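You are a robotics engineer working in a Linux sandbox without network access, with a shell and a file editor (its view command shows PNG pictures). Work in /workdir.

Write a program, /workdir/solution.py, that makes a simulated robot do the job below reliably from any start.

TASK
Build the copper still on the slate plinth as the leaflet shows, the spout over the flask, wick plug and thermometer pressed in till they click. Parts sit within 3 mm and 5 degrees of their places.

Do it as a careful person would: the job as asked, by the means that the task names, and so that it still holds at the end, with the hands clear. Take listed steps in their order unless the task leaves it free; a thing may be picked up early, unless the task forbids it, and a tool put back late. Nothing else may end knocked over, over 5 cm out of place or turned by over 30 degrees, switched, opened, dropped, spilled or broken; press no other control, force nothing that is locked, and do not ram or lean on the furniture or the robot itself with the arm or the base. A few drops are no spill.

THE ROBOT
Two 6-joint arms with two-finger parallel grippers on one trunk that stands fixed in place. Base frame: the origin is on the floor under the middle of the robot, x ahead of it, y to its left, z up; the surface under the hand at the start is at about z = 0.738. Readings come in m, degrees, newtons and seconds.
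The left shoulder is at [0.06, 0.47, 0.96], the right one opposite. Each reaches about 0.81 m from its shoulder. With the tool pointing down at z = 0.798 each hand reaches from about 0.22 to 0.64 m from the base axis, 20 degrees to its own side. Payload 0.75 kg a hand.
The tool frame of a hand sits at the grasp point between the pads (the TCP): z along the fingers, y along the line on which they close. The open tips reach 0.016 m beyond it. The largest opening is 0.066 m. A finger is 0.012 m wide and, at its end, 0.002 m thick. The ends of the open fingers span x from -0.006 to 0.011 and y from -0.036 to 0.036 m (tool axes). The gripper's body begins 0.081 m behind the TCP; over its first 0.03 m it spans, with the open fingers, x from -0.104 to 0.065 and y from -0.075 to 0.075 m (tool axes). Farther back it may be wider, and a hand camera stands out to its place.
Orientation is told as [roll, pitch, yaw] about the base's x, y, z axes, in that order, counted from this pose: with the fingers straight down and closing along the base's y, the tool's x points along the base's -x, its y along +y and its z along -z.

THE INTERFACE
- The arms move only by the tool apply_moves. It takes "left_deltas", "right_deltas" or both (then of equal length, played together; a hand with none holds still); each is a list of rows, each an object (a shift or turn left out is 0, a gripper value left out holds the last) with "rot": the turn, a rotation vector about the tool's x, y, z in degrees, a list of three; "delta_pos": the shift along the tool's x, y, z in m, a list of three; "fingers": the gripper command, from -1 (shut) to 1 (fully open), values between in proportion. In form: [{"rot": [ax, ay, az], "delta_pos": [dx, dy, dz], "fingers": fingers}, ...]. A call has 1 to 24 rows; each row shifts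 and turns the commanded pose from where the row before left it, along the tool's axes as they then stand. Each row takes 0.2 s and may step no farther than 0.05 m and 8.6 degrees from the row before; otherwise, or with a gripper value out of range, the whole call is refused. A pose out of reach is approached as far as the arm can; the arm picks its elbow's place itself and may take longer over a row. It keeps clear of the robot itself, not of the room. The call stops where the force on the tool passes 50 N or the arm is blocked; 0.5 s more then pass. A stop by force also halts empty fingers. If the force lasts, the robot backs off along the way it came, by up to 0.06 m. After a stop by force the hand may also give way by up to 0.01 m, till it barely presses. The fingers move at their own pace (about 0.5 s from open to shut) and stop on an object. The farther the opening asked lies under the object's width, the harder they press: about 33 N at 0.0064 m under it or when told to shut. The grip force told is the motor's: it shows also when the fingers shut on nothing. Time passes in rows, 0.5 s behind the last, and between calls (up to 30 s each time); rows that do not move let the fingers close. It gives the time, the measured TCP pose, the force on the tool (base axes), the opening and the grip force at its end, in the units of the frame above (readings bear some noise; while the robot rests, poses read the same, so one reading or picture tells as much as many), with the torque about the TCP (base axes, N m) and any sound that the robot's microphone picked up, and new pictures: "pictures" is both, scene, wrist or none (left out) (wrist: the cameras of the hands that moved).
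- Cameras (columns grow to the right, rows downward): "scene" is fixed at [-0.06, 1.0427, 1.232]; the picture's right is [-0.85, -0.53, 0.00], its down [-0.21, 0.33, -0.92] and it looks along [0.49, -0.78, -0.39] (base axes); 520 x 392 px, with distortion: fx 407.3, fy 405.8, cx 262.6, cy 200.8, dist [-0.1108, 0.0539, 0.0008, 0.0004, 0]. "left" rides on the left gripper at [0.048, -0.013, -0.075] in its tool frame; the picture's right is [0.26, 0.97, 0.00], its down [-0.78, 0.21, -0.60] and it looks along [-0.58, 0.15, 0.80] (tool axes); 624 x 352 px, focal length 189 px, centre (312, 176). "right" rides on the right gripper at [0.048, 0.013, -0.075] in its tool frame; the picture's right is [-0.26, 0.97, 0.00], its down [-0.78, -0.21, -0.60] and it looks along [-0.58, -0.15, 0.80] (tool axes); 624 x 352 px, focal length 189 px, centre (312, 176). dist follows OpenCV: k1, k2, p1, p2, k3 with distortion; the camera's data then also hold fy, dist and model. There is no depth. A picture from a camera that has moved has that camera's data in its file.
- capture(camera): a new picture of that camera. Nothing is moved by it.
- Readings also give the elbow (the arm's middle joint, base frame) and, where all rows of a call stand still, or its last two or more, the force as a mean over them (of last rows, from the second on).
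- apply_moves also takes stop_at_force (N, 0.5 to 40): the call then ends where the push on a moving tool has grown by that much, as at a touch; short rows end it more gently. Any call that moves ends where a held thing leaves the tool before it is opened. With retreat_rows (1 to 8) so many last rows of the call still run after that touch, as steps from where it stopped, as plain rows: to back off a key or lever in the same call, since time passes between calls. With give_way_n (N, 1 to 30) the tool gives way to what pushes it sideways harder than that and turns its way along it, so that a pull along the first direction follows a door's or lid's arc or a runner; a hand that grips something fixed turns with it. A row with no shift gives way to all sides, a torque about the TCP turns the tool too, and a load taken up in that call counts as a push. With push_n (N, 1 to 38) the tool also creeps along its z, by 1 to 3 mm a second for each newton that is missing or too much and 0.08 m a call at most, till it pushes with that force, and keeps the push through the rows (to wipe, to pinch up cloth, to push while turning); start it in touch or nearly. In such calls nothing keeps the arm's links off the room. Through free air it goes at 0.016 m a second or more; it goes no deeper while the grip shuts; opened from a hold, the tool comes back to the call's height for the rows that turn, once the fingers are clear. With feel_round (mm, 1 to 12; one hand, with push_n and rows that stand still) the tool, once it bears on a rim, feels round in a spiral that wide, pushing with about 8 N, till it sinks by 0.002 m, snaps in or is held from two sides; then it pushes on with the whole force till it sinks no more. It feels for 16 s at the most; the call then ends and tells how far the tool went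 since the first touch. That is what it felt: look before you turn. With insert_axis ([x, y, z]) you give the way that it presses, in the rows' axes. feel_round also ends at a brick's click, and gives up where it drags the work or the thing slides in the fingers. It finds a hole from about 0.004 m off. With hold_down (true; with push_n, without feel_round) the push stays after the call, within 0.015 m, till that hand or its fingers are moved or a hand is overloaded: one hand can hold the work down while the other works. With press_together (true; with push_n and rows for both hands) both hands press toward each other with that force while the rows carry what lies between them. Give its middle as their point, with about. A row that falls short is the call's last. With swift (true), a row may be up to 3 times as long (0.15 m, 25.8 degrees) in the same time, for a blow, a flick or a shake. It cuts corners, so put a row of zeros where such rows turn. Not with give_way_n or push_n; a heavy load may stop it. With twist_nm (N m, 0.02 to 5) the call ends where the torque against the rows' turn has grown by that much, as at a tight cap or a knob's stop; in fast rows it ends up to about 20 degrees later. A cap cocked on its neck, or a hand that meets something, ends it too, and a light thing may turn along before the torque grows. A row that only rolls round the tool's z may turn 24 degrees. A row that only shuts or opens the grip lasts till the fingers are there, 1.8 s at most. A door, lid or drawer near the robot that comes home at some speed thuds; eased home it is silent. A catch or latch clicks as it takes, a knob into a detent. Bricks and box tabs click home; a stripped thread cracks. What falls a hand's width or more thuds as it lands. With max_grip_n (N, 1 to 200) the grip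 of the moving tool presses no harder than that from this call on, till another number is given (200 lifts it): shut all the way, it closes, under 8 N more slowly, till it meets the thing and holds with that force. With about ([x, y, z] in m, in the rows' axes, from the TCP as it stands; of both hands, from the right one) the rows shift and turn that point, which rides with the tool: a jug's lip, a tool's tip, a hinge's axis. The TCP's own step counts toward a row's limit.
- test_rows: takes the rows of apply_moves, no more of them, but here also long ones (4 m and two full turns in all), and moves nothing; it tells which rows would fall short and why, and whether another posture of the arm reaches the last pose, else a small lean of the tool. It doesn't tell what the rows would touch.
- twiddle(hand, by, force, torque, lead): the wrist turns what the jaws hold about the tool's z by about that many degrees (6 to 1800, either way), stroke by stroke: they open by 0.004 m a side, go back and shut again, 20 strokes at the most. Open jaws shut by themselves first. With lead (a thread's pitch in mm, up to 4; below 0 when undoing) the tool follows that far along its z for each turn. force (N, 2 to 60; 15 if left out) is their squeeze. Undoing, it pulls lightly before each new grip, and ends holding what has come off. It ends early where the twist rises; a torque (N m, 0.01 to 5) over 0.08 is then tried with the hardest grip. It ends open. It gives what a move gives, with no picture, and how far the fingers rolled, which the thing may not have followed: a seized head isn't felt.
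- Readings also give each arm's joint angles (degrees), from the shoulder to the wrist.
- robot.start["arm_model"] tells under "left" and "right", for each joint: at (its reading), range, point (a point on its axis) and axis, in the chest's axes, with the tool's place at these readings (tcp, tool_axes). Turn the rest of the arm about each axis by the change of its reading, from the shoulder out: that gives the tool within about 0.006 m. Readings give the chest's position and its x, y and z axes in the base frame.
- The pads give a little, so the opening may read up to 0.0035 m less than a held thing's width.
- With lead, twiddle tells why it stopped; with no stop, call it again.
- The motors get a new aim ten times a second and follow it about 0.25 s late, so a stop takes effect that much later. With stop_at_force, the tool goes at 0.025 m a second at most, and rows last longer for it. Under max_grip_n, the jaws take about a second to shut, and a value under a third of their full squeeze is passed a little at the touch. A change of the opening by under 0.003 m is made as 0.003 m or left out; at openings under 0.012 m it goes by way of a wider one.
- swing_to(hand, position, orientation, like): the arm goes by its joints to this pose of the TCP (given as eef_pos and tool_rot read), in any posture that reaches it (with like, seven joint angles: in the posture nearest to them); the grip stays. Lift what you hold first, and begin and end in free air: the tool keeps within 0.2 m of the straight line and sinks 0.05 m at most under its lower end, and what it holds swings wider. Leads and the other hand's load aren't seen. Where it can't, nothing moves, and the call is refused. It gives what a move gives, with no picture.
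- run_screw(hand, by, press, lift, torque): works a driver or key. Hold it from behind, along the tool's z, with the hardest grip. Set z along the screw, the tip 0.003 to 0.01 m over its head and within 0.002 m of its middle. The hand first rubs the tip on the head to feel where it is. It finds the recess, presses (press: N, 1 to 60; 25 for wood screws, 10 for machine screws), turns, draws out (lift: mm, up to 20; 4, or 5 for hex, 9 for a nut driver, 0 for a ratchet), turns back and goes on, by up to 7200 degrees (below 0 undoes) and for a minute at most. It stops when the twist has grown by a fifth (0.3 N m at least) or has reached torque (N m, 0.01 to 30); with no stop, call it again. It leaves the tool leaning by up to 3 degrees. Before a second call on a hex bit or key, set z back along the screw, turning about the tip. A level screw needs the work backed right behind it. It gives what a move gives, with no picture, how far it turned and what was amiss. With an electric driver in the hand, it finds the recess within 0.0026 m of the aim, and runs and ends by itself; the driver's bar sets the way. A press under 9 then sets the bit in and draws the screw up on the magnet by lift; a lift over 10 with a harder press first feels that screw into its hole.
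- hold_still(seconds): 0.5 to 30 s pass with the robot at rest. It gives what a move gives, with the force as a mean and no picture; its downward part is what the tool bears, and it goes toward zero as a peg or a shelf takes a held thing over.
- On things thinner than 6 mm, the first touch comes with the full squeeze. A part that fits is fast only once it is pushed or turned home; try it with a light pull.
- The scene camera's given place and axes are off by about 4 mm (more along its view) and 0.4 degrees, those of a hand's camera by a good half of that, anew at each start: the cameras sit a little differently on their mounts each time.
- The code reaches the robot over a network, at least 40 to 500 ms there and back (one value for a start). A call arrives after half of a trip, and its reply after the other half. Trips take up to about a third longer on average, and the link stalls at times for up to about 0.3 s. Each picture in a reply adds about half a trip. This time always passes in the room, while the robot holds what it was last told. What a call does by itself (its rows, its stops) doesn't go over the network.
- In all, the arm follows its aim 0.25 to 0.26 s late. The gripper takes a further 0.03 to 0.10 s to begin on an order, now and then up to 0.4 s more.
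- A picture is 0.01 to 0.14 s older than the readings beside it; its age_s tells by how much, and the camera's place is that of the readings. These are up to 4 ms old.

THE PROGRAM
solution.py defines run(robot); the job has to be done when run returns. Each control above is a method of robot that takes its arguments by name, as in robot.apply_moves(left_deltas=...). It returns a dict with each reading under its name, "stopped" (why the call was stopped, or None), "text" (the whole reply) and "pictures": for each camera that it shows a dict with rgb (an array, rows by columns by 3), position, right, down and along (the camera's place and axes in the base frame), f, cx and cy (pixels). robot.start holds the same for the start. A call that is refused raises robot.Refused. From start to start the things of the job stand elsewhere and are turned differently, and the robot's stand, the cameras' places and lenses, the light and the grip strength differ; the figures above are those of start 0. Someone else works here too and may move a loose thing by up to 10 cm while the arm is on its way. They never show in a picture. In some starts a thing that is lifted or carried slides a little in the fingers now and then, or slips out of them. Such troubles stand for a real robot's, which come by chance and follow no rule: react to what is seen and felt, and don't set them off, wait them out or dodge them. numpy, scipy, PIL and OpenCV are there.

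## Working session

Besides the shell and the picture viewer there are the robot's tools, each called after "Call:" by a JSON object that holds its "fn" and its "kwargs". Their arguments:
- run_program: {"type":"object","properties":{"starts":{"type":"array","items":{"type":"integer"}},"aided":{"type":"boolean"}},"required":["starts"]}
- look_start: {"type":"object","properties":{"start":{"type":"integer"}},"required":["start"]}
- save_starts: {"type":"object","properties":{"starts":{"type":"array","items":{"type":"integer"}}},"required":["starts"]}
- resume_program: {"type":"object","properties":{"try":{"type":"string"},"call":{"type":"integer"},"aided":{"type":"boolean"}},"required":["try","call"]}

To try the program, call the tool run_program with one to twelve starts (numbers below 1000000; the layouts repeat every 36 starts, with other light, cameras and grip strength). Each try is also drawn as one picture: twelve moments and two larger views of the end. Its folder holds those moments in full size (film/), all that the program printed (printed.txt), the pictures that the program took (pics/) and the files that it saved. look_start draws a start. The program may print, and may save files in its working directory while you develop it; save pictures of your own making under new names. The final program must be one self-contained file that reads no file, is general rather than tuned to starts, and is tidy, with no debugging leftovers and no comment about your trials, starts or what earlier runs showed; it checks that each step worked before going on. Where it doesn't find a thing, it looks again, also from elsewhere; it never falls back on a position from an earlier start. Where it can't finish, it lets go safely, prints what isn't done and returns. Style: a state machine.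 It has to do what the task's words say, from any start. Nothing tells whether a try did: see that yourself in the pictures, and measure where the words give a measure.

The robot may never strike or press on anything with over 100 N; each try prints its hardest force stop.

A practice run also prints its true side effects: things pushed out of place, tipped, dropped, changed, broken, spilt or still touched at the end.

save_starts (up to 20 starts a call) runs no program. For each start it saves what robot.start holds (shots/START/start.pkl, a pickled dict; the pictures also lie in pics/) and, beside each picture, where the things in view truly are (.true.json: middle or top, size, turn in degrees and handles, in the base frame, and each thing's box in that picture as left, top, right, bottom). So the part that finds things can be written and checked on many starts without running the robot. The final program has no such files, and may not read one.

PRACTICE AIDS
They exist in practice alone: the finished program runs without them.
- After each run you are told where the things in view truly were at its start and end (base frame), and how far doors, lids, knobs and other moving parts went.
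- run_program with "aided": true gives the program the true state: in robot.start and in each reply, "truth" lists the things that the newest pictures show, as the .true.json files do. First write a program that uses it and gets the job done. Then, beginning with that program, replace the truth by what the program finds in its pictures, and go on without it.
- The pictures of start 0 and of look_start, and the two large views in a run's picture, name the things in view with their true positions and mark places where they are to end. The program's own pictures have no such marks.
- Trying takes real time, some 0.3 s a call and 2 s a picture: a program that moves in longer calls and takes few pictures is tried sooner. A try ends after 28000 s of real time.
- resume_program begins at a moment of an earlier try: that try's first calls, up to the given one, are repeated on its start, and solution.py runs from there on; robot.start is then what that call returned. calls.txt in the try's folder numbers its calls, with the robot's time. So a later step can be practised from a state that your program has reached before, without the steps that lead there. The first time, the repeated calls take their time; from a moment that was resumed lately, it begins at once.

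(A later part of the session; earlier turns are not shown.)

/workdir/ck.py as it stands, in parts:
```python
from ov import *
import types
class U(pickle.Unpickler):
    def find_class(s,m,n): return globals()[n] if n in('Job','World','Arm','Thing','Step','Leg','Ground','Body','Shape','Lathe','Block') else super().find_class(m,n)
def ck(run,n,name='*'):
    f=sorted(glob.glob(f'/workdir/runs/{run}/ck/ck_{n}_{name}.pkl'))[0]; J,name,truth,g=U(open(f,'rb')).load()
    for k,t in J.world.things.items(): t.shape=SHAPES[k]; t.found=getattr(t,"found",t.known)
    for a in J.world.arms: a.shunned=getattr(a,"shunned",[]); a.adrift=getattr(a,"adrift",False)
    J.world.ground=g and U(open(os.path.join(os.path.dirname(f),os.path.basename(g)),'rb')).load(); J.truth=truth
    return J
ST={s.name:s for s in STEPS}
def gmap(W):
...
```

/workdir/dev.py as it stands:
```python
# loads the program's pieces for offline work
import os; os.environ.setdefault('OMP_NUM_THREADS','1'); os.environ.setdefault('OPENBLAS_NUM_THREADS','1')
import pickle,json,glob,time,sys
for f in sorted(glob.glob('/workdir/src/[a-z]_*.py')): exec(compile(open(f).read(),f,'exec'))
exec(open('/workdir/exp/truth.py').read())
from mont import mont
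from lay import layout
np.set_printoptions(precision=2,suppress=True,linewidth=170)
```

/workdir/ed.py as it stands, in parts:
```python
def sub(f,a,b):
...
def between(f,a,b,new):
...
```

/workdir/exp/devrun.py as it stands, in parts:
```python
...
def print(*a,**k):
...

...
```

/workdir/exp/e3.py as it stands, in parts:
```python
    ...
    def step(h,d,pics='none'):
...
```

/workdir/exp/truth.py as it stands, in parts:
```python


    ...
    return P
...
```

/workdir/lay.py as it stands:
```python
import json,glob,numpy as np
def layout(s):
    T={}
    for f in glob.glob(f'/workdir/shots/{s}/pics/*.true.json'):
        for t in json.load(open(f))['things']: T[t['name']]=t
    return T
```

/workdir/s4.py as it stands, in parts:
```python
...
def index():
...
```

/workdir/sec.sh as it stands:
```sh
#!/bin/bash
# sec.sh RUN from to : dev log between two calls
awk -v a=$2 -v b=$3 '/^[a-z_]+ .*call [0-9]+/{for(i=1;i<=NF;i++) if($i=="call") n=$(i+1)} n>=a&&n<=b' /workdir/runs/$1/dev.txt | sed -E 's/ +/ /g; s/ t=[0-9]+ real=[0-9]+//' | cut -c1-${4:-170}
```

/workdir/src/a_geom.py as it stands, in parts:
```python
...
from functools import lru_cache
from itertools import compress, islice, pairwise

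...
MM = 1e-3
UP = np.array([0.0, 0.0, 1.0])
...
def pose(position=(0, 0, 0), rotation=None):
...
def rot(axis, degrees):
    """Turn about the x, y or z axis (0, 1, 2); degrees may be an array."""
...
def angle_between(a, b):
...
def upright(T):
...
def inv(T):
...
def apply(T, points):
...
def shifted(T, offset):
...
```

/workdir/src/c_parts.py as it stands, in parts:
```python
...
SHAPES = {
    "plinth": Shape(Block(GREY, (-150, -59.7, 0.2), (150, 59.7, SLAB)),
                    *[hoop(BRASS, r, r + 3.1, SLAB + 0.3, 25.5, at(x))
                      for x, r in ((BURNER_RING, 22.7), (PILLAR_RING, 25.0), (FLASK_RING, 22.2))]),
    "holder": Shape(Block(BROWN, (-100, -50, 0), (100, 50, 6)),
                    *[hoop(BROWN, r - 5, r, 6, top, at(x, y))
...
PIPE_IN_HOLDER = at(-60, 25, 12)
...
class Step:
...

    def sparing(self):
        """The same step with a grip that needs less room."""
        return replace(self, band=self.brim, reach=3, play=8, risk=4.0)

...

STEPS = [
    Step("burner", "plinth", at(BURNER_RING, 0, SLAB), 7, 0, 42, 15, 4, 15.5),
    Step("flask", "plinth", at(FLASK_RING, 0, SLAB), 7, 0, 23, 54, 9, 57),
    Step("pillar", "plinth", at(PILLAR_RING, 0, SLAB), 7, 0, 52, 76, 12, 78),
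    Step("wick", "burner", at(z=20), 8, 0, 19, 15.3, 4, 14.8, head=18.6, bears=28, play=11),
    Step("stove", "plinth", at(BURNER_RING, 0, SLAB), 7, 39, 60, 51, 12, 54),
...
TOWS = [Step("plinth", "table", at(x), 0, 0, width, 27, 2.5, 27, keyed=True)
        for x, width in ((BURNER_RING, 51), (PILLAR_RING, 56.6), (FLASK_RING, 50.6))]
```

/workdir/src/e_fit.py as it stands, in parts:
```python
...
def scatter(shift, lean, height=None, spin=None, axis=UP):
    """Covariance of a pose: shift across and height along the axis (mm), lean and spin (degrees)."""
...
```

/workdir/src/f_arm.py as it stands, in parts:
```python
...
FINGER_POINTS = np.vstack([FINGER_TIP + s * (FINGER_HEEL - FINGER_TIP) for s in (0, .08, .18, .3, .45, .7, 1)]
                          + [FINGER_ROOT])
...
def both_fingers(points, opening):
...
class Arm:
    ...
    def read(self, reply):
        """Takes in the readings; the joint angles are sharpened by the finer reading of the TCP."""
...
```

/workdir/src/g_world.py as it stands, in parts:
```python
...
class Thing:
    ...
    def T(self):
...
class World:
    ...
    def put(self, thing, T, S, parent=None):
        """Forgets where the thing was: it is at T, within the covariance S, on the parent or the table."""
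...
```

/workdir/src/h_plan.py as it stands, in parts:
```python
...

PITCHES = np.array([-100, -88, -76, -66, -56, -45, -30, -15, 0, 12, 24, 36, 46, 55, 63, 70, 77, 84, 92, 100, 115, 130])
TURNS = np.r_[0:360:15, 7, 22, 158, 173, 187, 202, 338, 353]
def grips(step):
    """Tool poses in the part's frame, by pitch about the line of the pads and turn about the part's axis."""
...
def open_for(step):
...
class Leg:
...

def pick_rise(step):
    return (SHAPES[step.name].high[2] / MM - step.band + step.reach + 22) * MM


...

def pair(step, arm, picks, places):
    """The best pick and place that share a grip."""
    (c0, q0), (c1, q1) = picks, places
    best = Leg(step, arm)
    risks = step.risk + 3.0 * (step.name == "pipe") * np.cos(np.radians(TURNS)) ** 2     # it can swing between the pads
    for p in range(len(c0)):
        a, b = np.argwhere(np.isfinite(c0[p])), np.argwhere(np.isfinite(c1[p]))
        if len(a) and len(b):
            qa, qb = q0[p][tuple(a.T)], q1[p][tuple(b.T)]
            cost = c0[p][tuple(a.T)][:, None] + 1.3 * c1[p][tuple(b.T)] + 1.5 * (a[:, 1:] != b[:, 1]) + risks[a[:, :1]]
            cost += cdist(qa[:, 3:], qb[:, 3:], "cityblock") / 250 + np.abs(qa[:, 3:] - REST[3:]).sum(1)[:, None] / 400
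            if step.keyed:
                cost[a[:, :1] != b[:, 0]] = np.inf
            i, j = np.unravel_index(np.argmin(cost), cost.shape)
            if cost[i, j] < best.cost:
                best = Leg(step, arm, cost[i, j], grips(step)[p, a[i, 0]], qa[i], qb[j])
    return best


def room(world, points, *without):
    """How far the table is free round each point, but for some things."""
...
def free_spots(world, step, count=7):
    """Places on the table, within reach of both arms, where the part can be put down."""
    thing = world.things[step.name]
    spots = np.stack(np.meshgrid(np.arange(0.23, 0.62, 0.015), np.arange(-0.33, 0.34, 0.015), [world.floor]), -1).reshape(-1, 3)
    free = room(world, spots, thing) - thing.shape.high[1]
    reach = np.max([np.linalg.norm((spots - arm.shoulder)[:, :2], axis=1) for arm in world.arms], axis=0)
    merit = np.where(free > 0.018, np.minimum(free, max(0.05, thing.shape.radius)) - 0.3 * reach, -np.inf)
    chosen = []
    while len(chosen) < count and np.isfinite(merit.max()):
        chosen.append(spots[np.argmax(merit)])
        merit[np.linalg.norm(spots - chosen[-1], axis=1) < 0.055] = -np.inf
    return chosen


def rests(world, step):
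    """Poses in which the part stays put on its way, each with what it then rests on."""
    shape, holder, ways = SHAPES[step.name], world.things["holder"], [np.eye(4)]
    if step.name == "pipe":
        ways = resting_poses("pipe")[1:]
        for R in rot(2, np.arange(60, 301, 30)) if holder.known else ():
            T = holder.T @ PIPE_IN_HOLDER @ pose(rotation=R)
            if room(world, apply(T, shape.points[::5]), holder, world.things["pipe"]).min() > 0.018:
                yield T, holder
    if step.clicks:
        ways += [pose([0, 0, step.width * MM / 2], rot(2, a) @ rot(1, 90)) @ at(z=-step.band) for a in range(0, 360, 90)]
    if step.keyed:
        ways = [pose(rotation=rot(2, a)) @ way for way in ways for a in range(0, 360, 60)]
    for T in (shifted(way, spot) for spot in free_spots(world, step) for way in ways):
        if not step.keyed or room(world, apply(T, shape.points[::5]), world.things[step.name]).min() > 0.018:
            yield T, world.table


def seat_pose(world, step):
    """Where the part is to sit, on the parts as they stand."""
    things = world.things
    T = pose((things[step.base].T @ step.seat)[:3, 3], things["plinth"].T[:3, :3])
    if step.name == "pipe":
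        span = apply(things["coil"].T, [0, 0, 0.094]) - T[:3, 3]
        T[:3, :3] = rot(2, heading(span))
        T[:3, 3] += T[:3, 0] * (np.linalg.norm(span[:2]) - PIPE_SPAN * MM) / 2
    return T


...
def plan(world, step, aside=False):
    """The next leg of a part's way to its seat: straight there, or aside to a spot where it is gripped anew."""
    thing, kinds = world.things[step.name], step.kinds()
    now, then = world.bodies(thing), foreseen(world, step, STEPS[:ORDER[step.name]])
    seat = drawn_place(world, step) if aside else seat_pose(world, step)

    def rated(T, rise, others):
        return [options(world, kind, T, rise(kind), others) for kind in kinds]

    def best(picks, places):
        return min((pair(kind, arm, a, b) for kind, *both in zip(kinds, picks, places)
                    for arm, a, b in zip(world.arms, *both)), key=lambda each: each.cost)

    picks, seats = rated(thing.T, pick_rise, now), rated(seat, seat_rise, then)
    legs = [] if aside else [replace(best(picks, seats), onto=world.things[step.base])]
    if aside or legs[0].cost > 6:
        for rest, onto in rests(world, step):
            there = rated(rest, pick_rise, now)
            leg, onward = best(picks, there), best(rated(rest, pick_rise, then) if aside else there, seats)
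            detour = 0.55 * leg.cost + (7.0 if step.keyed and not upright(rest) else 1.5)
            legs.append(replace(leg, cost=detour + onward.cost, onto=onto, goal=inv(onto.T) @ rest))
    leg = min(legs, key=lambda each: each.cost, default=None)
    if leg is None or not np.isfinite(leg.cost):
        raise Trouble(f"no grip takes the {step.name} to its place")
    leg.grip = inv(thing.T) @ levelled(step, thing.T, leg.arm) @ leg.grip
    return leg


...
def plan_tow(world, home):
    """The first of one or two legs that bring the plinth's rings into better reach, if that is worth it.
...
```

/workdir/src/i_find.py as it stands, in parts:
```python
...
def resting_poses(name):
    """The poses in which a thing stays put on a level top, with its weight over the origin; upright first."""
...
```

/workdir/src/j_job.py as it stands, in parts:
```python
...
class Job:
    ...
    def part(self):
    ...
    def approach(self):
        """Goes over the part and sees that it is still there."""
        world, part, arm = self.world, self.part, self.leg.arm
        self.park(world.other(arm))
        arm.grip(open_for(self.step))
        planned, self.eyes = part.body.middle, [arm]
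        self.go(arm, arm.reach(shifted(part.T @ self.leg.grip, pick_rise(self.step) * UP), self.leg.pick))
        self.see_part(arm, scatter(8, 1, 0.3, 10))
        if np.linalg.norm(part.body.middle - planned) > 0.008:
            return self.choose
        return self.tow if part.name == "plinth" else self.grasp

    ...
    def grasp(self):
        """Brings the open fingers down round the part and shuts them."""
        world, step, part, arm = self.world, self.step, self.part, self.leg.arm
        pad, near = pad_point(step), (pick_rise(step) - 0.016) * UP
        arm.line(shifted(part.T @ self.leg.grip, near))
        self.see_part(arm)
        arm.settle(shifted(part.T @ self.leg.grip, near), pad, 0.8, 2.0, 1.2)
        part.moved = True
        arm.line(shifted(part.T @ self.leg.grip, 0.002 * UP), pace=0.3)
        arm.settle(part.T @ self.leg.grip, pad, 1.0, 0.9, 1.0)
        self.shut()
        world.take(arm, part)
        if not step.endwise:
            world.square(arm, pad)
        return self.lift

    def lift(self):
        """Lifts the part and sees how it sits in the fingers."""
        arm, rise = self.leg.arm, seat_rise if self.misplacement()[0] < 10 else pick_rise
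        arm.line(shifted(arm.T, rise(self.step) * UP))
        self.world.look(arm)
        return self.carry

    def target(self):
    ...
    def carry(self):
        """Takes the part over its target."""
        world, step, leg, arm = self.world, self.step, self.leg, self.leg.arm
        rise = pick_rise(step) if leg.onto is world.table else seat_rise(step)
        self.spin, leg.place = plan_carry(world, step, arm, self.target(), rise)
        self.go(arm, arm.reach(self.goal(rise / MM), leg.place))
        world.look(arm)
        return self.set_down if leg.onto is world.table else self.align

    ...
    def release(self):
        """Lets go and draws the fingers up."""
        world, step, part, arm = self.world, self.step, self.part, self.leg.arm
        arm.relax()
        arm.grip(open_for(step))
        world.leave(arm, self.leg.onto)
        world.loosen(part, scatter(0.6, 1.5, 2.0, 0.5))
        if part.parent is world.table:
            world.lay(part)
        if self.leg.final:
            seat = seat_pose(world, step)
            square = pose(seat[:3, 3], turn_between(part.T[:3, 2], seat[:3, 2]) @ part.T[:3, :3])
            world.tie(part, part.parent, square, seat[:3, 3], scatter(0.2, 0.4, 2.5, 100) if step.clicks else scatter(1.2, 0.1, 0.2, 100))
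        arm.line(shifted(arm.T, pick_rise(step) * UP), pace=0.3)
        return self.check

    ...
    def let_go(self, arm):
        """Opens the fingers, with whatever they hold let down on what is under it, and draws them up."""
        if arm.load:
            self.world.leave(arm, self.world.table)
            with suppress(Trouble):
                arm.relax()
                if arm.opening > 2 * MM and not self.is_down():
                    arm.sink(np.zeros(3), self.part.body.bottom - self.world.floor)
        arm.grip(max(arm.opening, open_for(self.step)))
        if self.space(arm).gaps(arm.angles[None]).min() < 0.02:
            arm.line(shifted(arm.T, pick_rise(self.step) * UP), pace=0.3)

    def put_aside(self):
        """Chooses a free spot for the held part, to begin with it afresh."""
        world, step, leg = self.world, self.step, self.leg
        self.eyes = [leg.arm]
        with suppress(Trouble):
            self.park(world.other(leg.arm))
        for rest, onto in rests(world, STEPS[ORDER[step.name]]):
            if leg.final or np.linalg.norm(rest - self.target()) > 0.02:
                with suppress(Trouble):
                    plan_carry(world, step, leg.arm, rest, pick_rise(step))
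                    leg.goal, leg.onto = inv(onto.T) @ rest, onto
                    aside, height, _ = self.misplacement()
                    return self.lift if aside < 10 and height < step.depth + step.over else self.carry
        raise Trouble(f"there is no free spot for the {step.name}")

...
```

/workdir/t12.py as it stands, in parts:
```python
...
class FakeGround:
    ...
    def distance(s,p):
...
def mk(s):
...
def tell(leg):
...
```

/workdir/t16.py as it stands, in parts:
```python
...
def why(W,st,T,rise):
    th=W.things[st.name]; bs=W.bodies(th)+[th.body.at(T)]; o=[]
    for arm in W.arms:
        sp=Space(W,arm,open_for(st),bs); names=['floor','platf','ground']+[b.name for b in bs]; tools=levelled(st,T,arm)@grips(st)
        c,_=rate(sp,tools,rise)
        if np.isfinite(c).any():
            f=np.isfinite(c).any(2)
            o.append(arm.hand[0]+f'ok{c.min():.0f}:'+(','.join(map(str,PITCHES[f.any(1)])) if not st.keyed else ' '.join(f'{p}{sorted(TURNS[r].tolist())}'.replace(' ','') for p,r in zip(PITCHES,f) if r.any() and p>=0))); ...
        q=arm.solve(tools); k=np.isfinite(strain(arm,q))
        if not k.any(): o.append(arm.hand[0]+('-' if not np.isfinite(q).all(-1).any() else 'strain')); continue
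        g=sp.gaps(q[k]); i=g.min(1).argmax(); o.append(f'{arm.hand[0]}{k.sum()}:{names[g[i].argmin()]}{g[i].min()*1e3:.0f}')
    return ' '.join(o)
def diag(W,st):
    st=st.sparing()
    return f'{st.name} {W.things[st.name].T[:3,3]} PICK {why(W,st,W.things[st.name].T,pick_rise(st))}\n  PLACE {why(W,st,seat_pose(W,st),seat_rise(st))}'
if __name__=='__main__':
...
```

```bash
cd /workdir && cat t12.py | cut -c1-250; cat > z.py <<'E'
from dev import *
for s in STEPS:
    print(s.name,[(round(angle_between(T[:3,2],UP)),round(apply(T,[0,0,s.band*MM])[2]*1e3),round(apply(T,SHAPES[s.name].weight)[2]*1e3)) for T in resting_poses(s.name)])
E
python z.py
```

```text
from dev import *
class R:
    def __init__(s,k): s.start=pickle.load(open(f'shots/{k}/start.pkl','rb'))
class FakeGround:
    def __init__(s,k,W):
        s.L=layout(k); t=s.L.get('leaflet')
        if t is None:
            c=s.L.get('knurled spindle',dict(centre=[.38,.55,0]))['centre']; t=dict(centre=[c[0]+.315,c[1]-.16,0],yaw=-90)
        s.T=inv(pose([*t['centre'][:2],W.floor],rot(2,t['yaw']+90)))
        s.ymin=min(b.middle[1] for b in W.bodies())-.04; s.ymax=max(b.middle[1] for b in W.bodies())+.05; s.xmax=max(apply(b.T,b.shape.points)[:,0].max() for b in W.bodies())
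        s.xmin=min(apply(b.T,b.shape.points)[:,0].min() for b in W.bodies())
    def distance(s,p):
        l=apply(s.T,p); return np.maximum(box_distance(l,np.array([-.085,-.21,0]),np.array([.1,.21,.28])),(l[:,2]-.03-1.8*(l[:,0]+.085))/2.06)
    def room_at(s,p): return np.min([s.distance(p),p[:,1]-s.ymin,s.ymax-p[:,1],p[:,0]-min(s.xmin,.21),max(s.xmax,.66)-p[:,0]],axis=0)
def mk(s):
    W=World(R(s)); P=full_layout(s); W.table.local[2,3]=P['plinth'][2,3]
    for n,T in P.items(): W.put(W.things[n],T,scatter(1,1))
    W.ground=FakeGround(s,W)
    return W
def tell(leg):
    p=180-math.degrees(math.atan2(leg.grip[:3,:3][2,0]*-1,leg.grip[2,2]))
    return f'{leg.arm.hand[0].upper()}{"s" if leg.step.play<10 else "e"*leg.step.endwise}{wrap(p):.0f}({leg.cost:.0f})'
def rings(W): return (cdist(apply(W.things['plinth'].T,[t.seat[:3,3] for t in TOWS])[:,:2],[a.shoulder[:2] for a in W.arms]).min(1)*100).round().astype(int)
if __name__=='__main__':
  for s in map(int,sys.argv[1:]):
    W=mk(s); out=[]; t0=time.time(); pl=W.things['plinth']
    home=pl.T
    while len(out)<7 and (leg:=plan_tow(W,home)): pl.moved=True; a=rings(W); h=heading(pl.T[:3,0]); W.put(pl,W.table.T@leg.goal,scatter(1,1)); out.append(f'TOW{a}{rings(W)}{wrap(heading(pl.T[:3,0])-h):.0f}@{leg.step.seat[0,3]*1e3:.0f}'+tell(leg))
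    for st in STEPS:
        th=W.things[st.name]; o=''; big=0
        for other in in_the_way(W,st):
            try: leg=plan(W,other,True); W.put(W.things[other.name],leg.onto.T@leg.goal,scatter(1,1)); out.append(f'[{st.name[:4]}:ASIDE {other.name[:4]} {tell(leg)}]')
            except Trouble: out.append(f'[{st.name[:4]}:no aside {other.name[:4]}]')
        for k in range(3):
            try: leg=plan(W,st)
            except Trouble: o+='FAIL'; break
            o+=tell(leg); big=max(big,leg.cost+5*(leg.step.play<10))
            if leg.final: break
            W.put(th,leg.onto.T@leg.goal,scatter(1,1)); o+='H'*(leg.onto.name=='holder')
        W.put(th,seat_pose(W,st),scatter(1,1)); th.built=True
        if big>9 or 'FAIL' in o or st.name=='pipe': out.append(f'{st.name[:4]}:{o}'+(f'y{abs(leg.grip[1,1]):.1f}' if st.name=='pipe' else ''))
    print(s,' '.join(out),f'{time.time()-t0:.0f}s',flush=True)
burner [(0, 15, 12), (90, 21, 21), (180, 13, 16)]
flask [(0, 54, 24), (100, 14, 19), (180, 8, 38)]
pillar [(0, 76, 45), (89, 26, 26), (180, 6, 37)]
wick [(0, 15, 13), (60, 12, 10), (90, 10, 10), (127, 9, 11), (180, 11, 13)]
stove [(0, 51, 29), (90, 30, 30), (180, 7, 29)]
boiler [(0, 71, 37), (45, 68, 44), (110, 28, 39), (180, 9, 43)]
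sieve [(0, 29, 6), (118, 7, 18), (180, 6, 29)]
column [(0, 38, 25), (90, 26, 26), (180, 12, 25)]
dome [(0, 58, 25), (73, 40, 30), (120, 11, 28), (180, 6, 39)]
cooler [(0, 66, 39), (89, 31, 30), (89, 31, 31), (89, 30, 30), (180, 17, 44)]
coil [(0, 86, 34), (90, 26, 26), (180, 8, 60)]
pipe [(0, 76, 53), (92, 9, 8), (95, 10, 8)]
thermometer [(0, 20, 21), (49, 16, 16), (90, 16, 16), (180, 6, 5)]
```

```bash
cd /workdir && cat > t18.py <<'E'
# lying parts: can the planner bring them home?
from t12 import *
for s in map(int,sys.argv[1:]):
    W=mk(s); out=[]; t0=time.time(); pl=W.things['plinth']; home=pl.T; rng=np.random.default_rng(s)
    for k in range(7):
        leg=plan_tow(W,home)
        if not leg: break
        pl.moved=True; W.put(pl,W.table.T@leg.goal,scatter(1,1))
    for st in STEPS:
        th=W.things[st.name]; T0=th.T; ways=resting_poses(st.name)[1:]
        if rng.random()<.5:
          way=ways[rng.integers(len(ways))]
          for k in range(200):
            T=pose([*(T0[:2,3]+rng.normal(0,.04,2)),W.floor],rot(2,rng.uniform(0,360)))@way
            if room(W,apply(T,th.shape.points[::5]),th).min()>.008: break
          W.put(th,T,scatter(1,1)); o=''
          for k in range(5):
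            try: leg=plan(W,st)
            except Trouble: o+='FAIL'; break
            o+=leg.arm.hand[0].upper()
            if leg.final: break
            W.put(th,leg.onto.T@leg.goal,scatter(1,1)); o+='' if upright(th.T) else '_'
          else: o+='LOOP'
          out.append(f'{st.name[:4]}{angle_between(way[:3,2],UP):.0f}:{o}')
        W.put(th,seat_pose(W,st),scatter(1,1)); th.built=True
    print(s,' '.join(out),f'{time.time()-t0:.0f}s',flush=True)
E
(python t18.py 0 1 3 4 5 6 7 8 > o1.txt & python t18.py 9 10 11 12 13 14 16 21 > o2.txt; wait); cat o1.txt o2.txt | tr ' ' '\n' | grep : | sort | awk -F: '{a[$1]=a[$1]" "$2} END{for(k in a) print k":"a[k]}' | sort | tr '\n' ';'
```

```text
boil110: L L L;boil180: FAIL;boil45: L L L L L;burn180: FAIL FAIL;burn90: FAIL L;coil180: FAIL FAIL FAIL FAIL;coil90: L R R;colu180: FAIL FAIL FAIL FAIL FAIL FAIL FAIL FAIL;colu90: L L;cool180: FAIL FAIL FAIL;cool89: R R R R R RL RR RR;dome120: FAIL;dome180: FAIL;dome73: R;flas100: FAIL R R R;flas180: FAIL FAIL FAIL FAIL FAIL;pill180: FAIL FAIL;pill89: RR;pipe92: FAIL FAIL R R R RR;pipe95: FAIL;siev118: L R;siev180: FAIL FAIL FAIL FAIL FAIL FAIL;stov180: FAIL FAIL FAIL FAIL FAIL;stov90: FAIL L L L L;ther180: FAIL FAIL;ther49: R R R R;ther90: R R R R_L;wick180: FAIL FAIL;wick60: R R R;wick90: R R R R_R;
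```

```bash
cd /workdir && cat > e.py <<'E'
from ed import *
between('h_','def rests(world, step):','def seat_pose(world, step):','''def rests(world, step):
    """Poses in which the part stays put on its way, each with what it then rests on."""
    thing, holder, ways = world.things[step.name], world.things["holder"], [np.eye(4)] * (step.name != "pipe")
    if step.name == "pipe" or step.clicks or not upright(thing.T):
        ways += [way for way in resting_poses(step.name) if -0.55 < way[2, 2] < 0.1]
    turns = [pose(rotation=R) for R in rot(2, np.arange(0, 360, 30))]
    ways = [each @ way for way in ways for each in (turns[::2] if step.keyed or not upright(way) else turns[:1])]
    places = [(holder.T @ PIPE_IN_HOLDER @ each, holder) for each in turns[2:-1] if step.name == "pipe" and holder.known]
    for T, onto in places + [(shifted(way, spot), world.table) for way, spot in product(ways, free_spots(world, step))]:
        if upright(T) and not step.keyed or room(world, apply(T, thing.shape.points[::5]), thing, onto).min() > 0.018:
            yield T, onto


''')
between('h_','''    picks, seats = rated(thing.T, pick_rise, now), rated(seat, seat_rise, then)''','''    leg = min(legs, key=lambda each: each.cost, default=None)''','''    def by_grip(costs):
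        return np.concatenate([kind.risk / 2 + cost.min(2 if step.keyed else (1, 2)).ravel()
                               for kind, both in zip(kinds, costs) for cost, _ in both])

    picks, seats = rated(thing.T, pick_rise, now), rated(seat, seat_rise, then)
    legs = [] if aside else [replace(best(picks, seats), onto=world.things[step.base])]
    stops = [(rest, onto, rated(rest, pick_rise, now)) for rest, onto in rests(world, step)] if aside or legs[0].cost > 6 else []
    if stops:
        tolls = np.array([7.0 if step.keyed and not upright(rest) else 1.5 for rest, _, _ in stops])
        onward = np.array([best(rated(rest, pick_rise, then) if aside else there, seats).cost for rest, _, there in stops])
        holds = np.array([by_grip(there) for _, _, there in stops])
        hops = np.array([(hold + holds).min(1) for hold in holds]) + tolls + 3
        for _ in range(2):
            onward = np.minimum(onward, (hops + onward).min(1))
        for (rest, onto, there), further in zip(stops, tolls + onward):
            leg = best(picks, there)
            legs.append(replace(leg, cost=0.55 * leg.cost + further, onto=onto, goal=inv(onto.T) @ rest))
''')
sub('h_','92, 100, 115, 130])','92, 100, 115, 130, 142, 155])')
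sub('a_','from itertools import compress, islice, pairwise','from itertools import compress, islice, pairwise, product')
E
python e.py; head -22 src/a_geom.py; cat ed.py | head -20; (python t18.py 0 1 3 4 5 6 7 8 > o1.txt & python t18.py 9 10 11 12 13 14 16 21 > o2.txt; wait); cat o1.txt o2.txt | tr ' ' '\n' | grep : | sort | awk -F: '{a[$1]=a[$1]" "$2} END{for(k in a) print k":"a[k]}' | sort | tr '\n' ';'
```

```text
import math
from contextlib import contextmanager, suppress
from dataclasses import dataclass, replace
from functools import lru_cache
from itertools import compress, islice, pairwise, product

import cv2
import numpy as np
from scipy.interpolate import CubicSpline
from scipy.ndimage import distance_transform_edt
from scipy.optimize import least_squares
from scipy.sparse.csgraph import dijkstra
from scipy.spatial import cKDTree
from scipy.spatial.distance import cdist
from scipy.spatial.transform import Rotation

MM = 1e-3
UP = np.array([0.0, 0.0, 1.0])


# ---------------------------------------------------------------- poses (4 x 4 matrices)

def sub(f,a,b):
    f=f if '/' in f else [g for g in __import__('glob').glob('/workdir/src/*.py') if g.split('/')[-1].startswith(f)][0]
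    s=open(f).read(); assert s.count(a)==1,(f,a,s.count(a)); open(f,'w').write(s.replace(a,b))
def between(f,a,b,new):
    f=f if '/' in f else [g for g in __import__('glob').glob('/workdir/src/*.py') if g.split('/')[-1].startswith(f)][0]
    s=open(f).read(); assert s.count(a)==1,(f,a,s.count(a)); i=s.index(a); j=s.index(b,i+1) if b else len(s); open(f,'w').write(s[:i]+new+s[j:])
boil110: L L L;boil180: FAIL;boil45: L L L L L;burn180: L_L L_L;burn90: L_L L_R;coil180: FAIL FAIL FAIL FAIL;coil90: L R R;colu180: FAIL FAIL FAIL FAIL FAIL FAIL FAIL FAIL;colu90: L L;cool180: FAIL FAIL FAIL;cool89: R R R R R RL RR RR;dome120: FAIL;dome180: FAIL;dome73: R;flas100: R R R R_R;flas180: FAIL FAIL FAIL FAIL FAIL;pill180: FAIL FAIL;pill89: R_R;pipe92: FAIL FAIL R R R RR;pipe95: FAIL;siev118: L R;siev180: FAIL FAIL FAIL FAIL FAIL FAIL;stov180: FAIL FAIL FAIL FAIL FAIL;stov90: L L L L L_R;ther180: FAIL FAIL;ther49: R R R R;ther90: R R R R_L;wick180: R_L R_L;wick60: R R R;wick90: R R R R_R;
```

```bash
cd /workdir && sed -i "s/names=\['floor','platf','ground'\]/names=['floor','platf','platf','shoulder','ground']/" t16.py && cat > t19.py <<'E'
# t19.py name tilt layouts... : lying part, several headings
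from t16 import *
name,tilt=sys.argv[1],float(sys.argv[2])
for s in map(int,sys.argv[3:]):
    W=mk(s); out=[]; t0=time.time(); pl=W.things['plinth']; home=pl.T; rng=np.random.default_rng(s)
    for k in range(7):
        leg=plan_tow(W,home)
        if not leg: break
        pl.moved=True; W.put(pl,W.table.T@leg.goal,scatter(1,1))
    for st in STEPS:
        th=W.things[st.name]; T0=th.T
        if st.name==name: break
        W.put(th,seat_pose(W,st),scatter(1,1)); th.built=True
    way=min(resting_poses(name),key=lambda w:abs(angle_between(w[:3,2],UP)-tilt))
    for rep in range(3):
          for k in range(200):
            T=pose([*(T0[:2,3]+rng.normal(0,.04,2)),W.floor],rot(2,rng.uniform(0,360)))@way
            if room(W,apply(T,th.shape.points[::5]),th).min()>.008: break
          else: continue
          W.put(th,T,scatter(1,1)); o=''
          for k in range(5):
            try: leg=plan(W,st)
            except Trouble: o+='FAIL['+diag(W,st).split('\n')[0][:150]+']'; break
            o+=leg.arm.hand[0].upper()
            if leg.final: break
            W.put(th,leg.onto.T@leg.goal,scatter(1,1)); o+='' if upright(th.T) else '_'
          else: o+='LOOP'
          out.append(o)
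    print(s,' '.join(out),f'{time.time()-t0:.0f}s',flush=True)
E
(python t19.py dome 120 0 1 3 4 5 6 21 > o1.txt & python t19.py pipe 92 0 1 3 4 5 > o2.txt; wait); cat o1.txt o2.txt; cat > z.py <<'E'
from t16 import *
J=ck('031_start93',943,'choose'); W=J.world; st=ST['dome']; th=W.things['dome']; print(diag(W,st))
for k in range(4):
    leg=plan(W,st); print(tell(leg),leg.final)
    if leg.final: break
    W.put(th,leg.onto.T@leg.goal,scatter(1,1)); print(th.T[:3,3],th.T[:3,2])
E
python z.py 2>&1 | tail -8
```

```text
0 FAIL[dome [0.29 0.39 0.78] PICK l405:dome4 r-] FAIL[dome [0.29 0.39 0.78] PICK l400:dome4 r-] FAIL[dome [0.37 0.44 0.78] PICK l474:dome4 r-] 22s
1 FAIL[dome [0.37 0.21 0.78] PICK l430:dome4 r-] FAIL[dome [0.33 0.22 0.78] PICK l458:dome4 r-] FAIL[dome [0.36 0.23 0.78] PICK l476:dome4 r14:floor-2] 24s
3 FAIL[dome [0.4  0.15 0.77] PICK l194:dome4 r120:floor4] FAIL[dome [0.32 0.2  0.77] PICK l456:floor2 r4:platf-28] FAIL[dome [0.48 0.24 0.77] PICK l455:dome4 r-] 33s
4 FAIL[dome [0.23 0.22 0.78] PICK l395:dome4 r16:coil-12] FAIL[dome [0.23 0.24 0.78] PICK l357:floor2 r38:coil-15] FAIL[dome [0.3  0.23 0.78] PICK l492:dome-5 r4:platf-48] 21s
5 FAIL[dome [0.34 0.39 0.79] PICK l459:dome4 r-] FAIL[dome [0.3  0.4  0.79] PICK l407:dome4 r-] FAIL[dome [0.3  0.43 0.79] PICK l391:dome-5 r-] 25s
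6 FAIL[dome [0.38 0.41 0.79] PICK l514:dome4 r-] FAIL[dome [0.33 0.37 0.79] PICK l505:dome4 r-] FAIL[dome [0.33 0.4  0.79] PICK l376:dome4 r-] 36s
21 FAIL[dome [0.34 0.32 0.78] PICK l331:dome4 r-] FAIL[dome [0.24 0.28 0.78] PICK l385:dome4 r-] FAIL[dome [0.28 0.29 0.78] PICK l388:dome4 r-] 44s
0 FAIL[pipe [0.51 0.03 0.75] PICK l25:cooler-27 r69:floor-2] 15s
1 R R R 35s
3 FAIL[pipe [ 0.73 -0.23  0.75] PICK l- r81:floor-2] R R 62s
4 R R R 34s
5 RR RR RR 67s
dome [0.35 0.24 0.77] PICK l488:dome4 r-
  PLACE l- rok2:-100,-88,-76,-66,-56,55,63,70,77,84,92,100,115
Traceback (most recent call last):
  File "/workdir/z.py", line 4, in <module>
    leg=plan(W,st); print(tell(leg),leg.final)
  File "/workdir/src/h_plan.py", line 288, in plan
    raise Trouble(f"no grip takes the {step.name} to its place")
dev.Trouble: no grip takes the dome to its place
```

```bash
cd /workdir && cat > z.py <<'E'
from t16 import *
for name,tilt in (('dome',120),('sieve',118),('flask',100),('thermometer',180),('column',180),('pipe',92)):
  st=ST[name]; way=min(resting_poses(name),key=lambda w:abs(angle_between(w[:3,2],UP)-tilt)); sh=SHAPES[name]
  for kind in st.kinds()[:2]:
    G=way@grips(kind); pts=np.vstack(both_fingers(FINGER_POINTS,open_for(kind))); o=[]
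    for i,p in enumerate(PITCHES):
      best=None
      for j,t in enumerate(TURNS):
        T=G[i,j]; lean=angle_between(T[:3,2],-UP)
        if lean>58: continue
        P=apply(T,pts); g=[sh.distance(apply(inv(way),P+s*pick_rise(kind)*UP),1.).min()*1e3 for s in (0,.35,1)]
        v=min(P[:,2].min()*1e3-1,g[0]-1,g[1]-1,g[2]-6)
        if best is None or v>best[0]: best=(v,f'{p}/{t}:L{lean:.0f} f{P[:,2].min()*1e3:.0f} '+','.join(f'{x:.0f}' for x in g))
      if best: o.append(best[1])
    print(name,kind.risk,' | '.join(o[-7:]))
E
python z.py
```

```text
dome 0.0 84/0:L36 f4 7,3,3 | 92/0:L28 f4 7,3,3 | 100/0:L20 f4 6,4,3 | 115/0:L5 f5 2,2,4 | 130/0:L10 f4 -3,-1,5 | 142/0:L22 f4 -7,-3,5 | 155/0:L35 f3 -9,-6,3
dome 4.0 84/0:L36 f5 4,3,4 | 92/0:L28 f5 4,4,3 | 100/0:L20 f6 4,4,3 | 115/0:L5 f7 2,2,4 | 130/0:L10 f6 -5,-2,4 | 142/0:L22 f5 -10,-5,2 | 155/0:L35 f5 -13,-10,-1
sieve 0.0 84/0:L34 f-2 9,8,7 | 92/0:L26 f-2 9,8,7 | 100/0:L18 f-1 9,8,8 | 115/0:L3 f-1 5,7,9 | 130/0:L12 f-2 -0,4,10 | 142/0:L24 f-2 0,3,10 | 155/0:L37 f-2 1,3,9
sieve 4.0 84/0:L34 f1 4,5,11 | 92/0:L26 f2 4,6,11 | 100/0:L18 f2 4,5,11 | 115/0:L3 f3 4,5,10 | 130/15:L17 f-0 -1,2,7 | 142/0:L24 f2 2,3,7 | 155/0:L37 f1 4,2,4
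flask 0.0 84/0:L16 f4 8,9,23 | 92/0:L8 f4 8,9,23 | 100/0:L0 f5 8,9,23 | 115/0:L15 f4 8,9,23 | 130/0:L30 f3 8,9,24 | 142/0:L42 f3 6,9,24 | 155/0:L55 f4 3,7,24
flask 4.0 84/0:L16 f9 4,5,19 | 92/0:L8 f10 3,5,20 | 100/0:L0 f10 3,6,19 | 115/0:L15 f9 3,6,19 | 130/0:L30 f8 3,5,18 | 142/353:L42 f5 3,4,16 | 155/0:L55 f7 0,4,17
thermometer 0.0 130/210:L50 f-3 9,8,23 | 142/225:L38 f-3 9,8,23 | 155/45:L25 f-4 9,8,22
thermometer 4.0 130/210:L50 f0 4,4,18 | 142/45:L38 f0 4,4,18 | 155/45:L25 f1 4,4,18
column 0.0 130/225:L50 f0 8,8,11 | 142/210:L38 f-1 8,8,10 | 155/60:L25 f-2 7,7,9
column 4.0 130/210:L50 f-1 4,4,4 | 142/240:L38 f-1 4,4,4 | 155/225:L25 f-1 4,4,4
pipe 0.0 77/90:L15 f3 2,5,23 | 84/90:L9 f3 2,5,23 | 92/90:L2 f4 2,5,23 | 100/90:L8 f3 1,5,22 | 115/90:L23 f2 -0,6,22 | 130/75:L39 f-2 1,6,18 | 142/75:L51 f-2 -1,6,18
pipe 4.0 77/90:L15 f5 4,5,19 | 84/90:L9 f5 4,6,20 | 92/90:L2 f6 4,6,20 | 100/90:L8 f5 3,5,19 | 115/90:L23 f4 1,5,19 | 130/75:L39 f0 2,3,15 | 142/75:L51 f0 -1,3,15
```

```bash
cd /workdir && cat > e.py <<'E'
from ed import *
between('h_','def pick_rise(step):','def pair(step','''def pick_rise(step, T=np.eye(4)):
    """From how high the fingers come down on the part at that pose."""
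    top = (SHAPES[step.name].points @ T[2, :3]).max()
    return top + (step.reach + 22 - step.band * T[2, 2]) * MM


def seat_rise(step, T):
    return max((step.depth + step.over + 26) * MM, pick_rise(step, T))


''')
sub('h_','rise(kind), others)','rise(kind, T), others)')
sub('h_','''    thing, kinds = world.things[step.name], step.kinds()
''','''    thing = world.things[step.name]
    kinds = step.kinds(head_down=thing.T[2, 2] < -0.9)
''')
between('c_','    def sparing(self):','\n\nSTEPS = [','''    def kinds(self, head_down=False):
        """The step with each of its grips: the usual one, one that needs less room and, of a lying plug, one by its ends."""
        length = SHAPES[self.name].high[2] / MM
        sparing = replace(self, band=2 * self.band - self.brim if head_down else self.brim, reach=3, play=8, risk=4.0)
        by_ends = replace(self, width=length, band=length / 2, reach=5, play=12, risk=5.0, endwise=True)
        return [self, sparing] + [by_ends] * self.clicks
''')
s=open('src/j_job.py').read()
s=s.replace("self.leg.grip, pick_rise(self.step) * UP)","self.leg.grip, pick_rise(self.step, part.T) * UP)")
s=s.replace("(pick_rise(step) - 0.016)","(pick_rise(step, part.T) - 0.016)")
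s=s.replace("arm.T, rise(self.step) * UP","arm.T, rise(self.step, self.part.T) * UP")
s=s.replace("rise = pick_rise(step) if leg.onto is world.table else seat_rise(step)","rise = (pick_rise if leg.onto is world.table else seat_rise)(step, self.target())")
s=s.replace("arm.T, pick_rise(step) * UP","arm.T, pick_rise(step, part.T) * UP")
s=s.replace("arm.T, pick_rise(self.step) * UP","arm.T, pick_rise(self.step, self.part.T) * UP")
s=s.replace("rest, pick_rise(step))","rest, pick_rise(step, rest))")
open('src/j_job.py','w').write(s)
E
python e.py; sed -i 's/st=st.sparing()/st=st.kinds()[1]/; s/pick_rise(st))/pick_rise(st,W.things[st.name].T))/; s/seat_rise(st))/seat_rise(st,np.eye(4)))/' t16.py; grep -n "_rise" src/j_job.py src/i_find.py | cut -c1-150; cat > z.py <<'E'
from t16 import *
print([round((pick_rise(s)*1e3-(SHAPES[s.name].high[2] / MM - s.band + s.reach + 22)),1) for s in STEPS+TOWS])
J=ck('031_start93',943,'choose'); W=J.world; st=ST['dome']; th=W.things['dome']; print(diag(W,st))
for k in range(4):
    leg=plan(W,st); print(tell(leg),leg.final)
    if leg.final: break
    W.put(th,leg.onto.T@leg.goal,scatter(1,1)); print(th.T[:3,3],th.T[:3,2])
E
python z.py; (python t18.py 0 1 3 4 5 6 7 8 > o1.txt & python t18.py 9 10 11 12 13 14 16 21 > o2.txt; wait); cat o1.txt o2.txt | tr ' ' '\n' | grep : | sort | awk -F: '{a[$1]=a[$1]" "$2} END{for(k in a) print k":"a[k]}' | sort | tr '\n' ';'
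```

```text
src/j_job.py:262:        self.go(arm, arm.reach(shifted(part.T @ self.leg.grip, pick_rise(self.step) * UP), self.leg.pick))
src/j_job.py:302:        pad, near = pad_point(step), (pick_rise(step) - 0.016) * UP
src/j_job.py:317:        arm, rise = self.leg.arm, seat_rise if self.misplacement()[0] < 10 else pick_rise
src/j_job.py:333:        rise = pick_rise(step) if leg.onto is world.table else seat_rise(step)
src/j_job.py:511:        arm.line(shifted(arm.T, pick_rise(step) * UP), pace=0.3)
src/j_job.py:567:            arm.line(shifted(arm.T, pick_rise(self.step) * UP), pace=0.3)
src/j_job.py:578:                    plan_carry(world, step, leg.arm, rest, pick_rise(step))
[np.float64(-0.5), np.float64(-0.5), np.float64(-0.5), np.float64(-0.5), np.float64(-0.5), np.float64(-0.5), np.float64(-0.5), np.float64(-0.5), np.float64(-0.5), np.float64(-0.5), np.float64(-0.5), np.float64(-0.5), np.float64(-0.5), np.float64(-0.5), np.float64(-0.5), np.float64(-0.5)]
dome [0.35 0.24 0.77] PICK lok1:-100,-88,115 r-
  PLACE l- rok2:-100,-88,-76,-66,-56,55,63,70,77,84,92,100,115Traceback (most recent call last):
  File "/workdir/e.py", line 13, in <module>
    sub('h_','rise(kind), others)','rise(kind, T), others)')
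    ~~~^^^^^^^^^^^^^^^^^^^^^^^^^^^^^^^^^^^^^^^^^^^^^^^^^^^^^
  File "/workdir/ed.py", line 3, in sub
    s=open(f).read(); assert s.count(a)==1,(f,a,s.count(a)); open(f,'w').write(s.replace(a,b))
                             ^^^^^^^^^^^^^
AssertionError: ('/workdir/src/h_plan.py', 'rise(kind), others)', 2)
Traceback (most recent call last):
  File "/workdir/z.py", line 5, in <module>
    leg=plan(W,st); print(tell(leg),leg.final)
  File "/workdir/src/h_plan.py", line 275, in plan
    picks, seats = rated(thing.T, pick_rise, now), rated(seat, seat_rise, then)
                                                   ~~~~~^^^^^^^^^^^^^^^^^^^^^^^
  File "/workdir/src/h_plan.py", line 265, in rated
    return [options(world, kind, T, rise(kind), others) for kind in kinds]
                                    ~~~~^^^^^^
TypeError: seat_rise() missing 1 required positional argument: 'T'
Traceback (most recent call last):
  File "/workdir/t18.py", line 18, in <module>
    try: leg=plan(W,st)
             ~~~~^^^^^^
  File "/workdir/src/h_plan.py", line 275, in plan
    picks, seats = rated(thing.T, pick_rise, now), rated(seat, seat_rise, then)
                                                   ~~~~~^^^^^^^^^^^^^^^^^^^^^^^
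  File "/workdir/src/h_plan.py", line 265, in rated
    return [options(world, kind, T, rise(kind), others) for kind in kinds]
                                    ~~~~^^^^^^
TypeError: seat_rise() missing 1 required positional argument: 'T'
Traceback (most recent call last):
  File "/workdir/t18.py", line 18, in <module>
    try: leg=plan(W,st)
             ~~~~^^^^^^
  File "/workdir/src/h_plan.py", line 275, in plan
    picks, seats = rated(thing.T, pick_rise, now), rated(seat, seat_rise, then)
                                                   ~~~~~^^^^^^^^^^^^^^^^^^^^^^^
  File "/workdir/src/h_plan.py", line 265, in rated
    return [options(world, kind, T, rise(kind), others) for kind in kinds]
                                    ~~~~^^^^^^
TypeError: seat_rise() missing 1 required positional argument: 'T'
```

```bash
cd /workdir && python - <<'E'
s=open('e.py').read()
i=s.index("between('h_','def pick_rise"); j=s.index("sub('h_','rise(kind), others)'")
s=s[:i]+s[j:].replace("'rise(kind), others)','rise(kind, T), others)'","'T, rise(kind), others)','T, rise(kind, T), others)'")+"\nsub('h_','step.reach + 22 -','step.reach + 22.5 -')\n"
open('e.py','w').write(s)
E
python e.py && python z.py | tail -5 && (python t18.py 0 1 3 4 5 6 7 8 > o1.txt & python t18.py 9 10 11 12 13 14 16 21 > o2.txt; wait) 2>&1 | tail -5; cat o1.txt o2.txt | tr ' ' '\n' | grep : | sort | awk -F: '{a[$1]=a[$1]" "$2} END{for(k in a) print k":"a[k]}' | sort | tr '\n' ';'
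```

```text
dome [0.35 0.24 0.77] PICK lok1:-100,-88,115 r-
  PLACE l- rok2:-100,-88,-76,-66,-56,55,63,70,77,84,92,100,115
L-100(11) False
[0.39 0.   0.78] [-0.87  0.   -0.5 ]
R-76(6) True
boil110: L L L;boil180: FAIL;boil45: L L L L L;burn180: L_L L_L;burn90: L_L L_R;coil180: FAIL FAIL FAIL FAIL;coil90: L R R;colu180: L_L L_L L_L L_L L_R L_R L_R L_R;colu90: L L;cool180: R_L R_R R_R;cool89: R R R R R RL RR RR;dome120: FAIL;dome180: FAIL;dome73: R;flas100: R R R R_R;flas180: FAIL FAIL FAIL FAIL FAIL;pill180: L_L L_L;pill89: R_R;pipe92: FAIL FAIL R R R RR;pipe95: FAIL;siev118: L R;siev180: FAIL FAIL FAIL FAIL FAIL FAIL;stov180: L_L L_L L_L L_R R_R;stov90: L L L L L_R;ther180: R_L R_L;ther49: R R R R;ther90: R R R R_L;wick180: R_L R_L;wick60: R R R;wick90: R R R R_R;
```

```bash
cd /workdir && (python t19.py dome 120 0 1 3 4 5 6 21 > o1.txt & python t19.py pipe 95 0 3 6 7 8 9 > o2.txt; wait); cat o1.txt o2.txt
```

```text
0 L L L 23s
1 L L L 25s
3 L FAIL[dome [0.32 0.2  0.77] PICK l456:floor2 r4:platf-28] L 35s
4 L L FAIL[dome [0.3  0.23 0.78] PICK l492:dome-5 r4:platf-48] 24s
5 L_R L FAIL[dome [0.3  0.43 0.79] PICK l391:dome-5 r-] 35s
6 L L L 38s
21 LR LR LR 44s
0 RRR 42s
3 FAIL[pipe [ 0.74 -0.33  0.75] PICK l- r40:floor-5] RR RR 72s
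6 FAIL[pipe [ 0.69 -0.18  0.76] PICK l- r-] FAIL[pipe [ 0.68 -0.16  0.76] PICK l- r-] FAIL[pipe [ 0.64 -0.17  0.76] PICK l- r24:floor-5] 71s
7 R R R 52s
8 RR RR RR 44s
9 R_RR FAIL[pipe [ 0.56 -0.32  0.76] PICK l- r234:cooler3] RR 74s
```

```bash
cd /workdir && ./sec.sh 031_start81 1305 1375 210
```

```text
lift thermometer call 1306
 look 1308 r 0.2s ther(0.79,40,5) | err vs plin [ 1.4 -2. 1. ] tilt 0.5/[0]
carry thermometer call 1308
 travel r 2 -> [ 46. 37. 36. -17. 82. -146.] off [ 0.1 -2.6 3.5 0.2 -0.8 -0.1]
 look 1311 r 0.3s pipe(0.48,121,1) ther(0.54,40,6) ther(0.57,40,2) | err vs pipe [ 0.1 -0.3 -1.6] tilt 0.2/[1]
align thermometer call 1311
 travel l 1 -> [-77. 31. 69. 68. 67. -37.] off [-0. -0.4 1.3 0.3 -1. 0.2]
 look 1314 l 0.3s pipe(0.42,124,4) coil(0.18,56,4) ther(0.52,22,0) ther(0.5,21,0) | err vs pipe [ 0.2 -0.5 -1.4] tilt 0.2/[0]
 settle 12x [3.5 3.3 9.6] [ 0.9 -0.9 0.5]
 look 1328 r 0.2s pipe(0.63,150,1) ther(0.64,40,4) ther(0.65,40,1) | err vs pipe [ 0.5 -1.2 -1.2] tilt 1.4/[2]
 look 1329 l 0.3s pipe(0.46,120,1) coil(0.21,58,5) ther(0.47,18,1) ther(0.37,23,1) | err vs pipe [ 0.5 -1.4 -0.8] tilt 1.5/[2]
insert thermometer call 1329
 look 1332 r 0.3s pipe(0.6,163,3) ther(0.66,40,2) ther(0.65,40,1) | err vs pipe [ 2.4 -1.1 0.1] tilt 1.0/[2]
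 look 1333 l 0.3s pipe(0.47,121,1) ther(0.36,18,1) ther(0.33,24,1) | err vs pipe [ 2.4 -1.2 0.3] tilt 1.1/[2]
 settle 12x [-0.2 0.3 4. ] [ 0. 0.1 -0.1]
 sink 1347 True -0.0,-0.5,12.5(F8.1) 0.1,-0.8,12.4(o0.34 F9.2) 0.6,-0.1,12.5(o0.59 F11.2)
press thermometer call 1347
retry thermometer call 1348
 look 1350 r 0.3s pipe(0.4,139,4) ther(0.58,40,2) ther(0.59,40,1) | err vs pipe [3.9 2.7 0.9] tilt 1.3/[2]
 look 1351 l 0.3s pipe(0.37,118,5) coil(0.11,51,1) ther(0.4,21,0) ther(0.49,21,0) | err vs pipe [3.8 1.6 0.6] tilt 2.0/[2]
insert thermometer call 1351
 look 1354 r 0.2s pipe(0.39,164,2) ther(0.59,40,0) ther(0.58,40,0) | err vs pipe [4.7 1.8 1.5] tilt 0.9/[1]
 look 1355 l 0.2s pipe(0.39,125,6) coil(0.2,52,4) ther(0.39,21,1) ther(0.5,18,0) | err vs pipe [5. 1.4 1. ] tilt 1.2/[1]
 settle 12x [1.1 1.9 3.6] [ 0.2 -0.6 0. ]
 sink 1370 True -1.8,-1.8,12.9(F5.1) -1.3,-1.3,12.7(o0.27 F11.8) -1.3,-1.5,12.7(o0.62 F8.5) -1.2,-1.3,12.7(o0.84 F12.4)
press thermometer call 1370
retry thermometer call 1371
 look 1373 r 0.2s pipe(0.38,176,3) ther(0.57,40,1) ther(0.57,40,0) | err vs pipe [3.9 2.2 1.5] tilt 1.4/[1]
 look 1374 l 0.2s pipe(0.41,122,8) coil(0.16,58,4) ther(0.32,25,0) ther(0.38,22,0) | err vs pipe [4.3 1. 0.8] tilt 1.7/[1]
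insert thermometer call 1374
 look 1377 r 0.3s pipe(0.41,153,2) ther(0.56,40,1) ther(0.56,40,0) | err vs pipe [5.6 2.1 2. ] tilt 0.7/[0]
 look 1378 l 0.3s pipe(0.41,125,5) coil(0.19,64,4) ther(0.35,21,1) ther(0.33,24,0) | err vs pipe [5.6 1.4 1.9] tilt 1.6/[0]
 settle 9x [ 0.3 -0.6 2.2] [ 0.3 -0.4 -0.2]
 sink 1391 True -1.0,0.7,14.3(F4.8) -0.7,1.0,14.3(o0.25 F9.0) 0.0,1.5,14.3(o0.58 F10.6) -0.4,1.2,14.3(o0.85 F10.8) 0.7,1.7,14.2(o0.61 F12.0)
```

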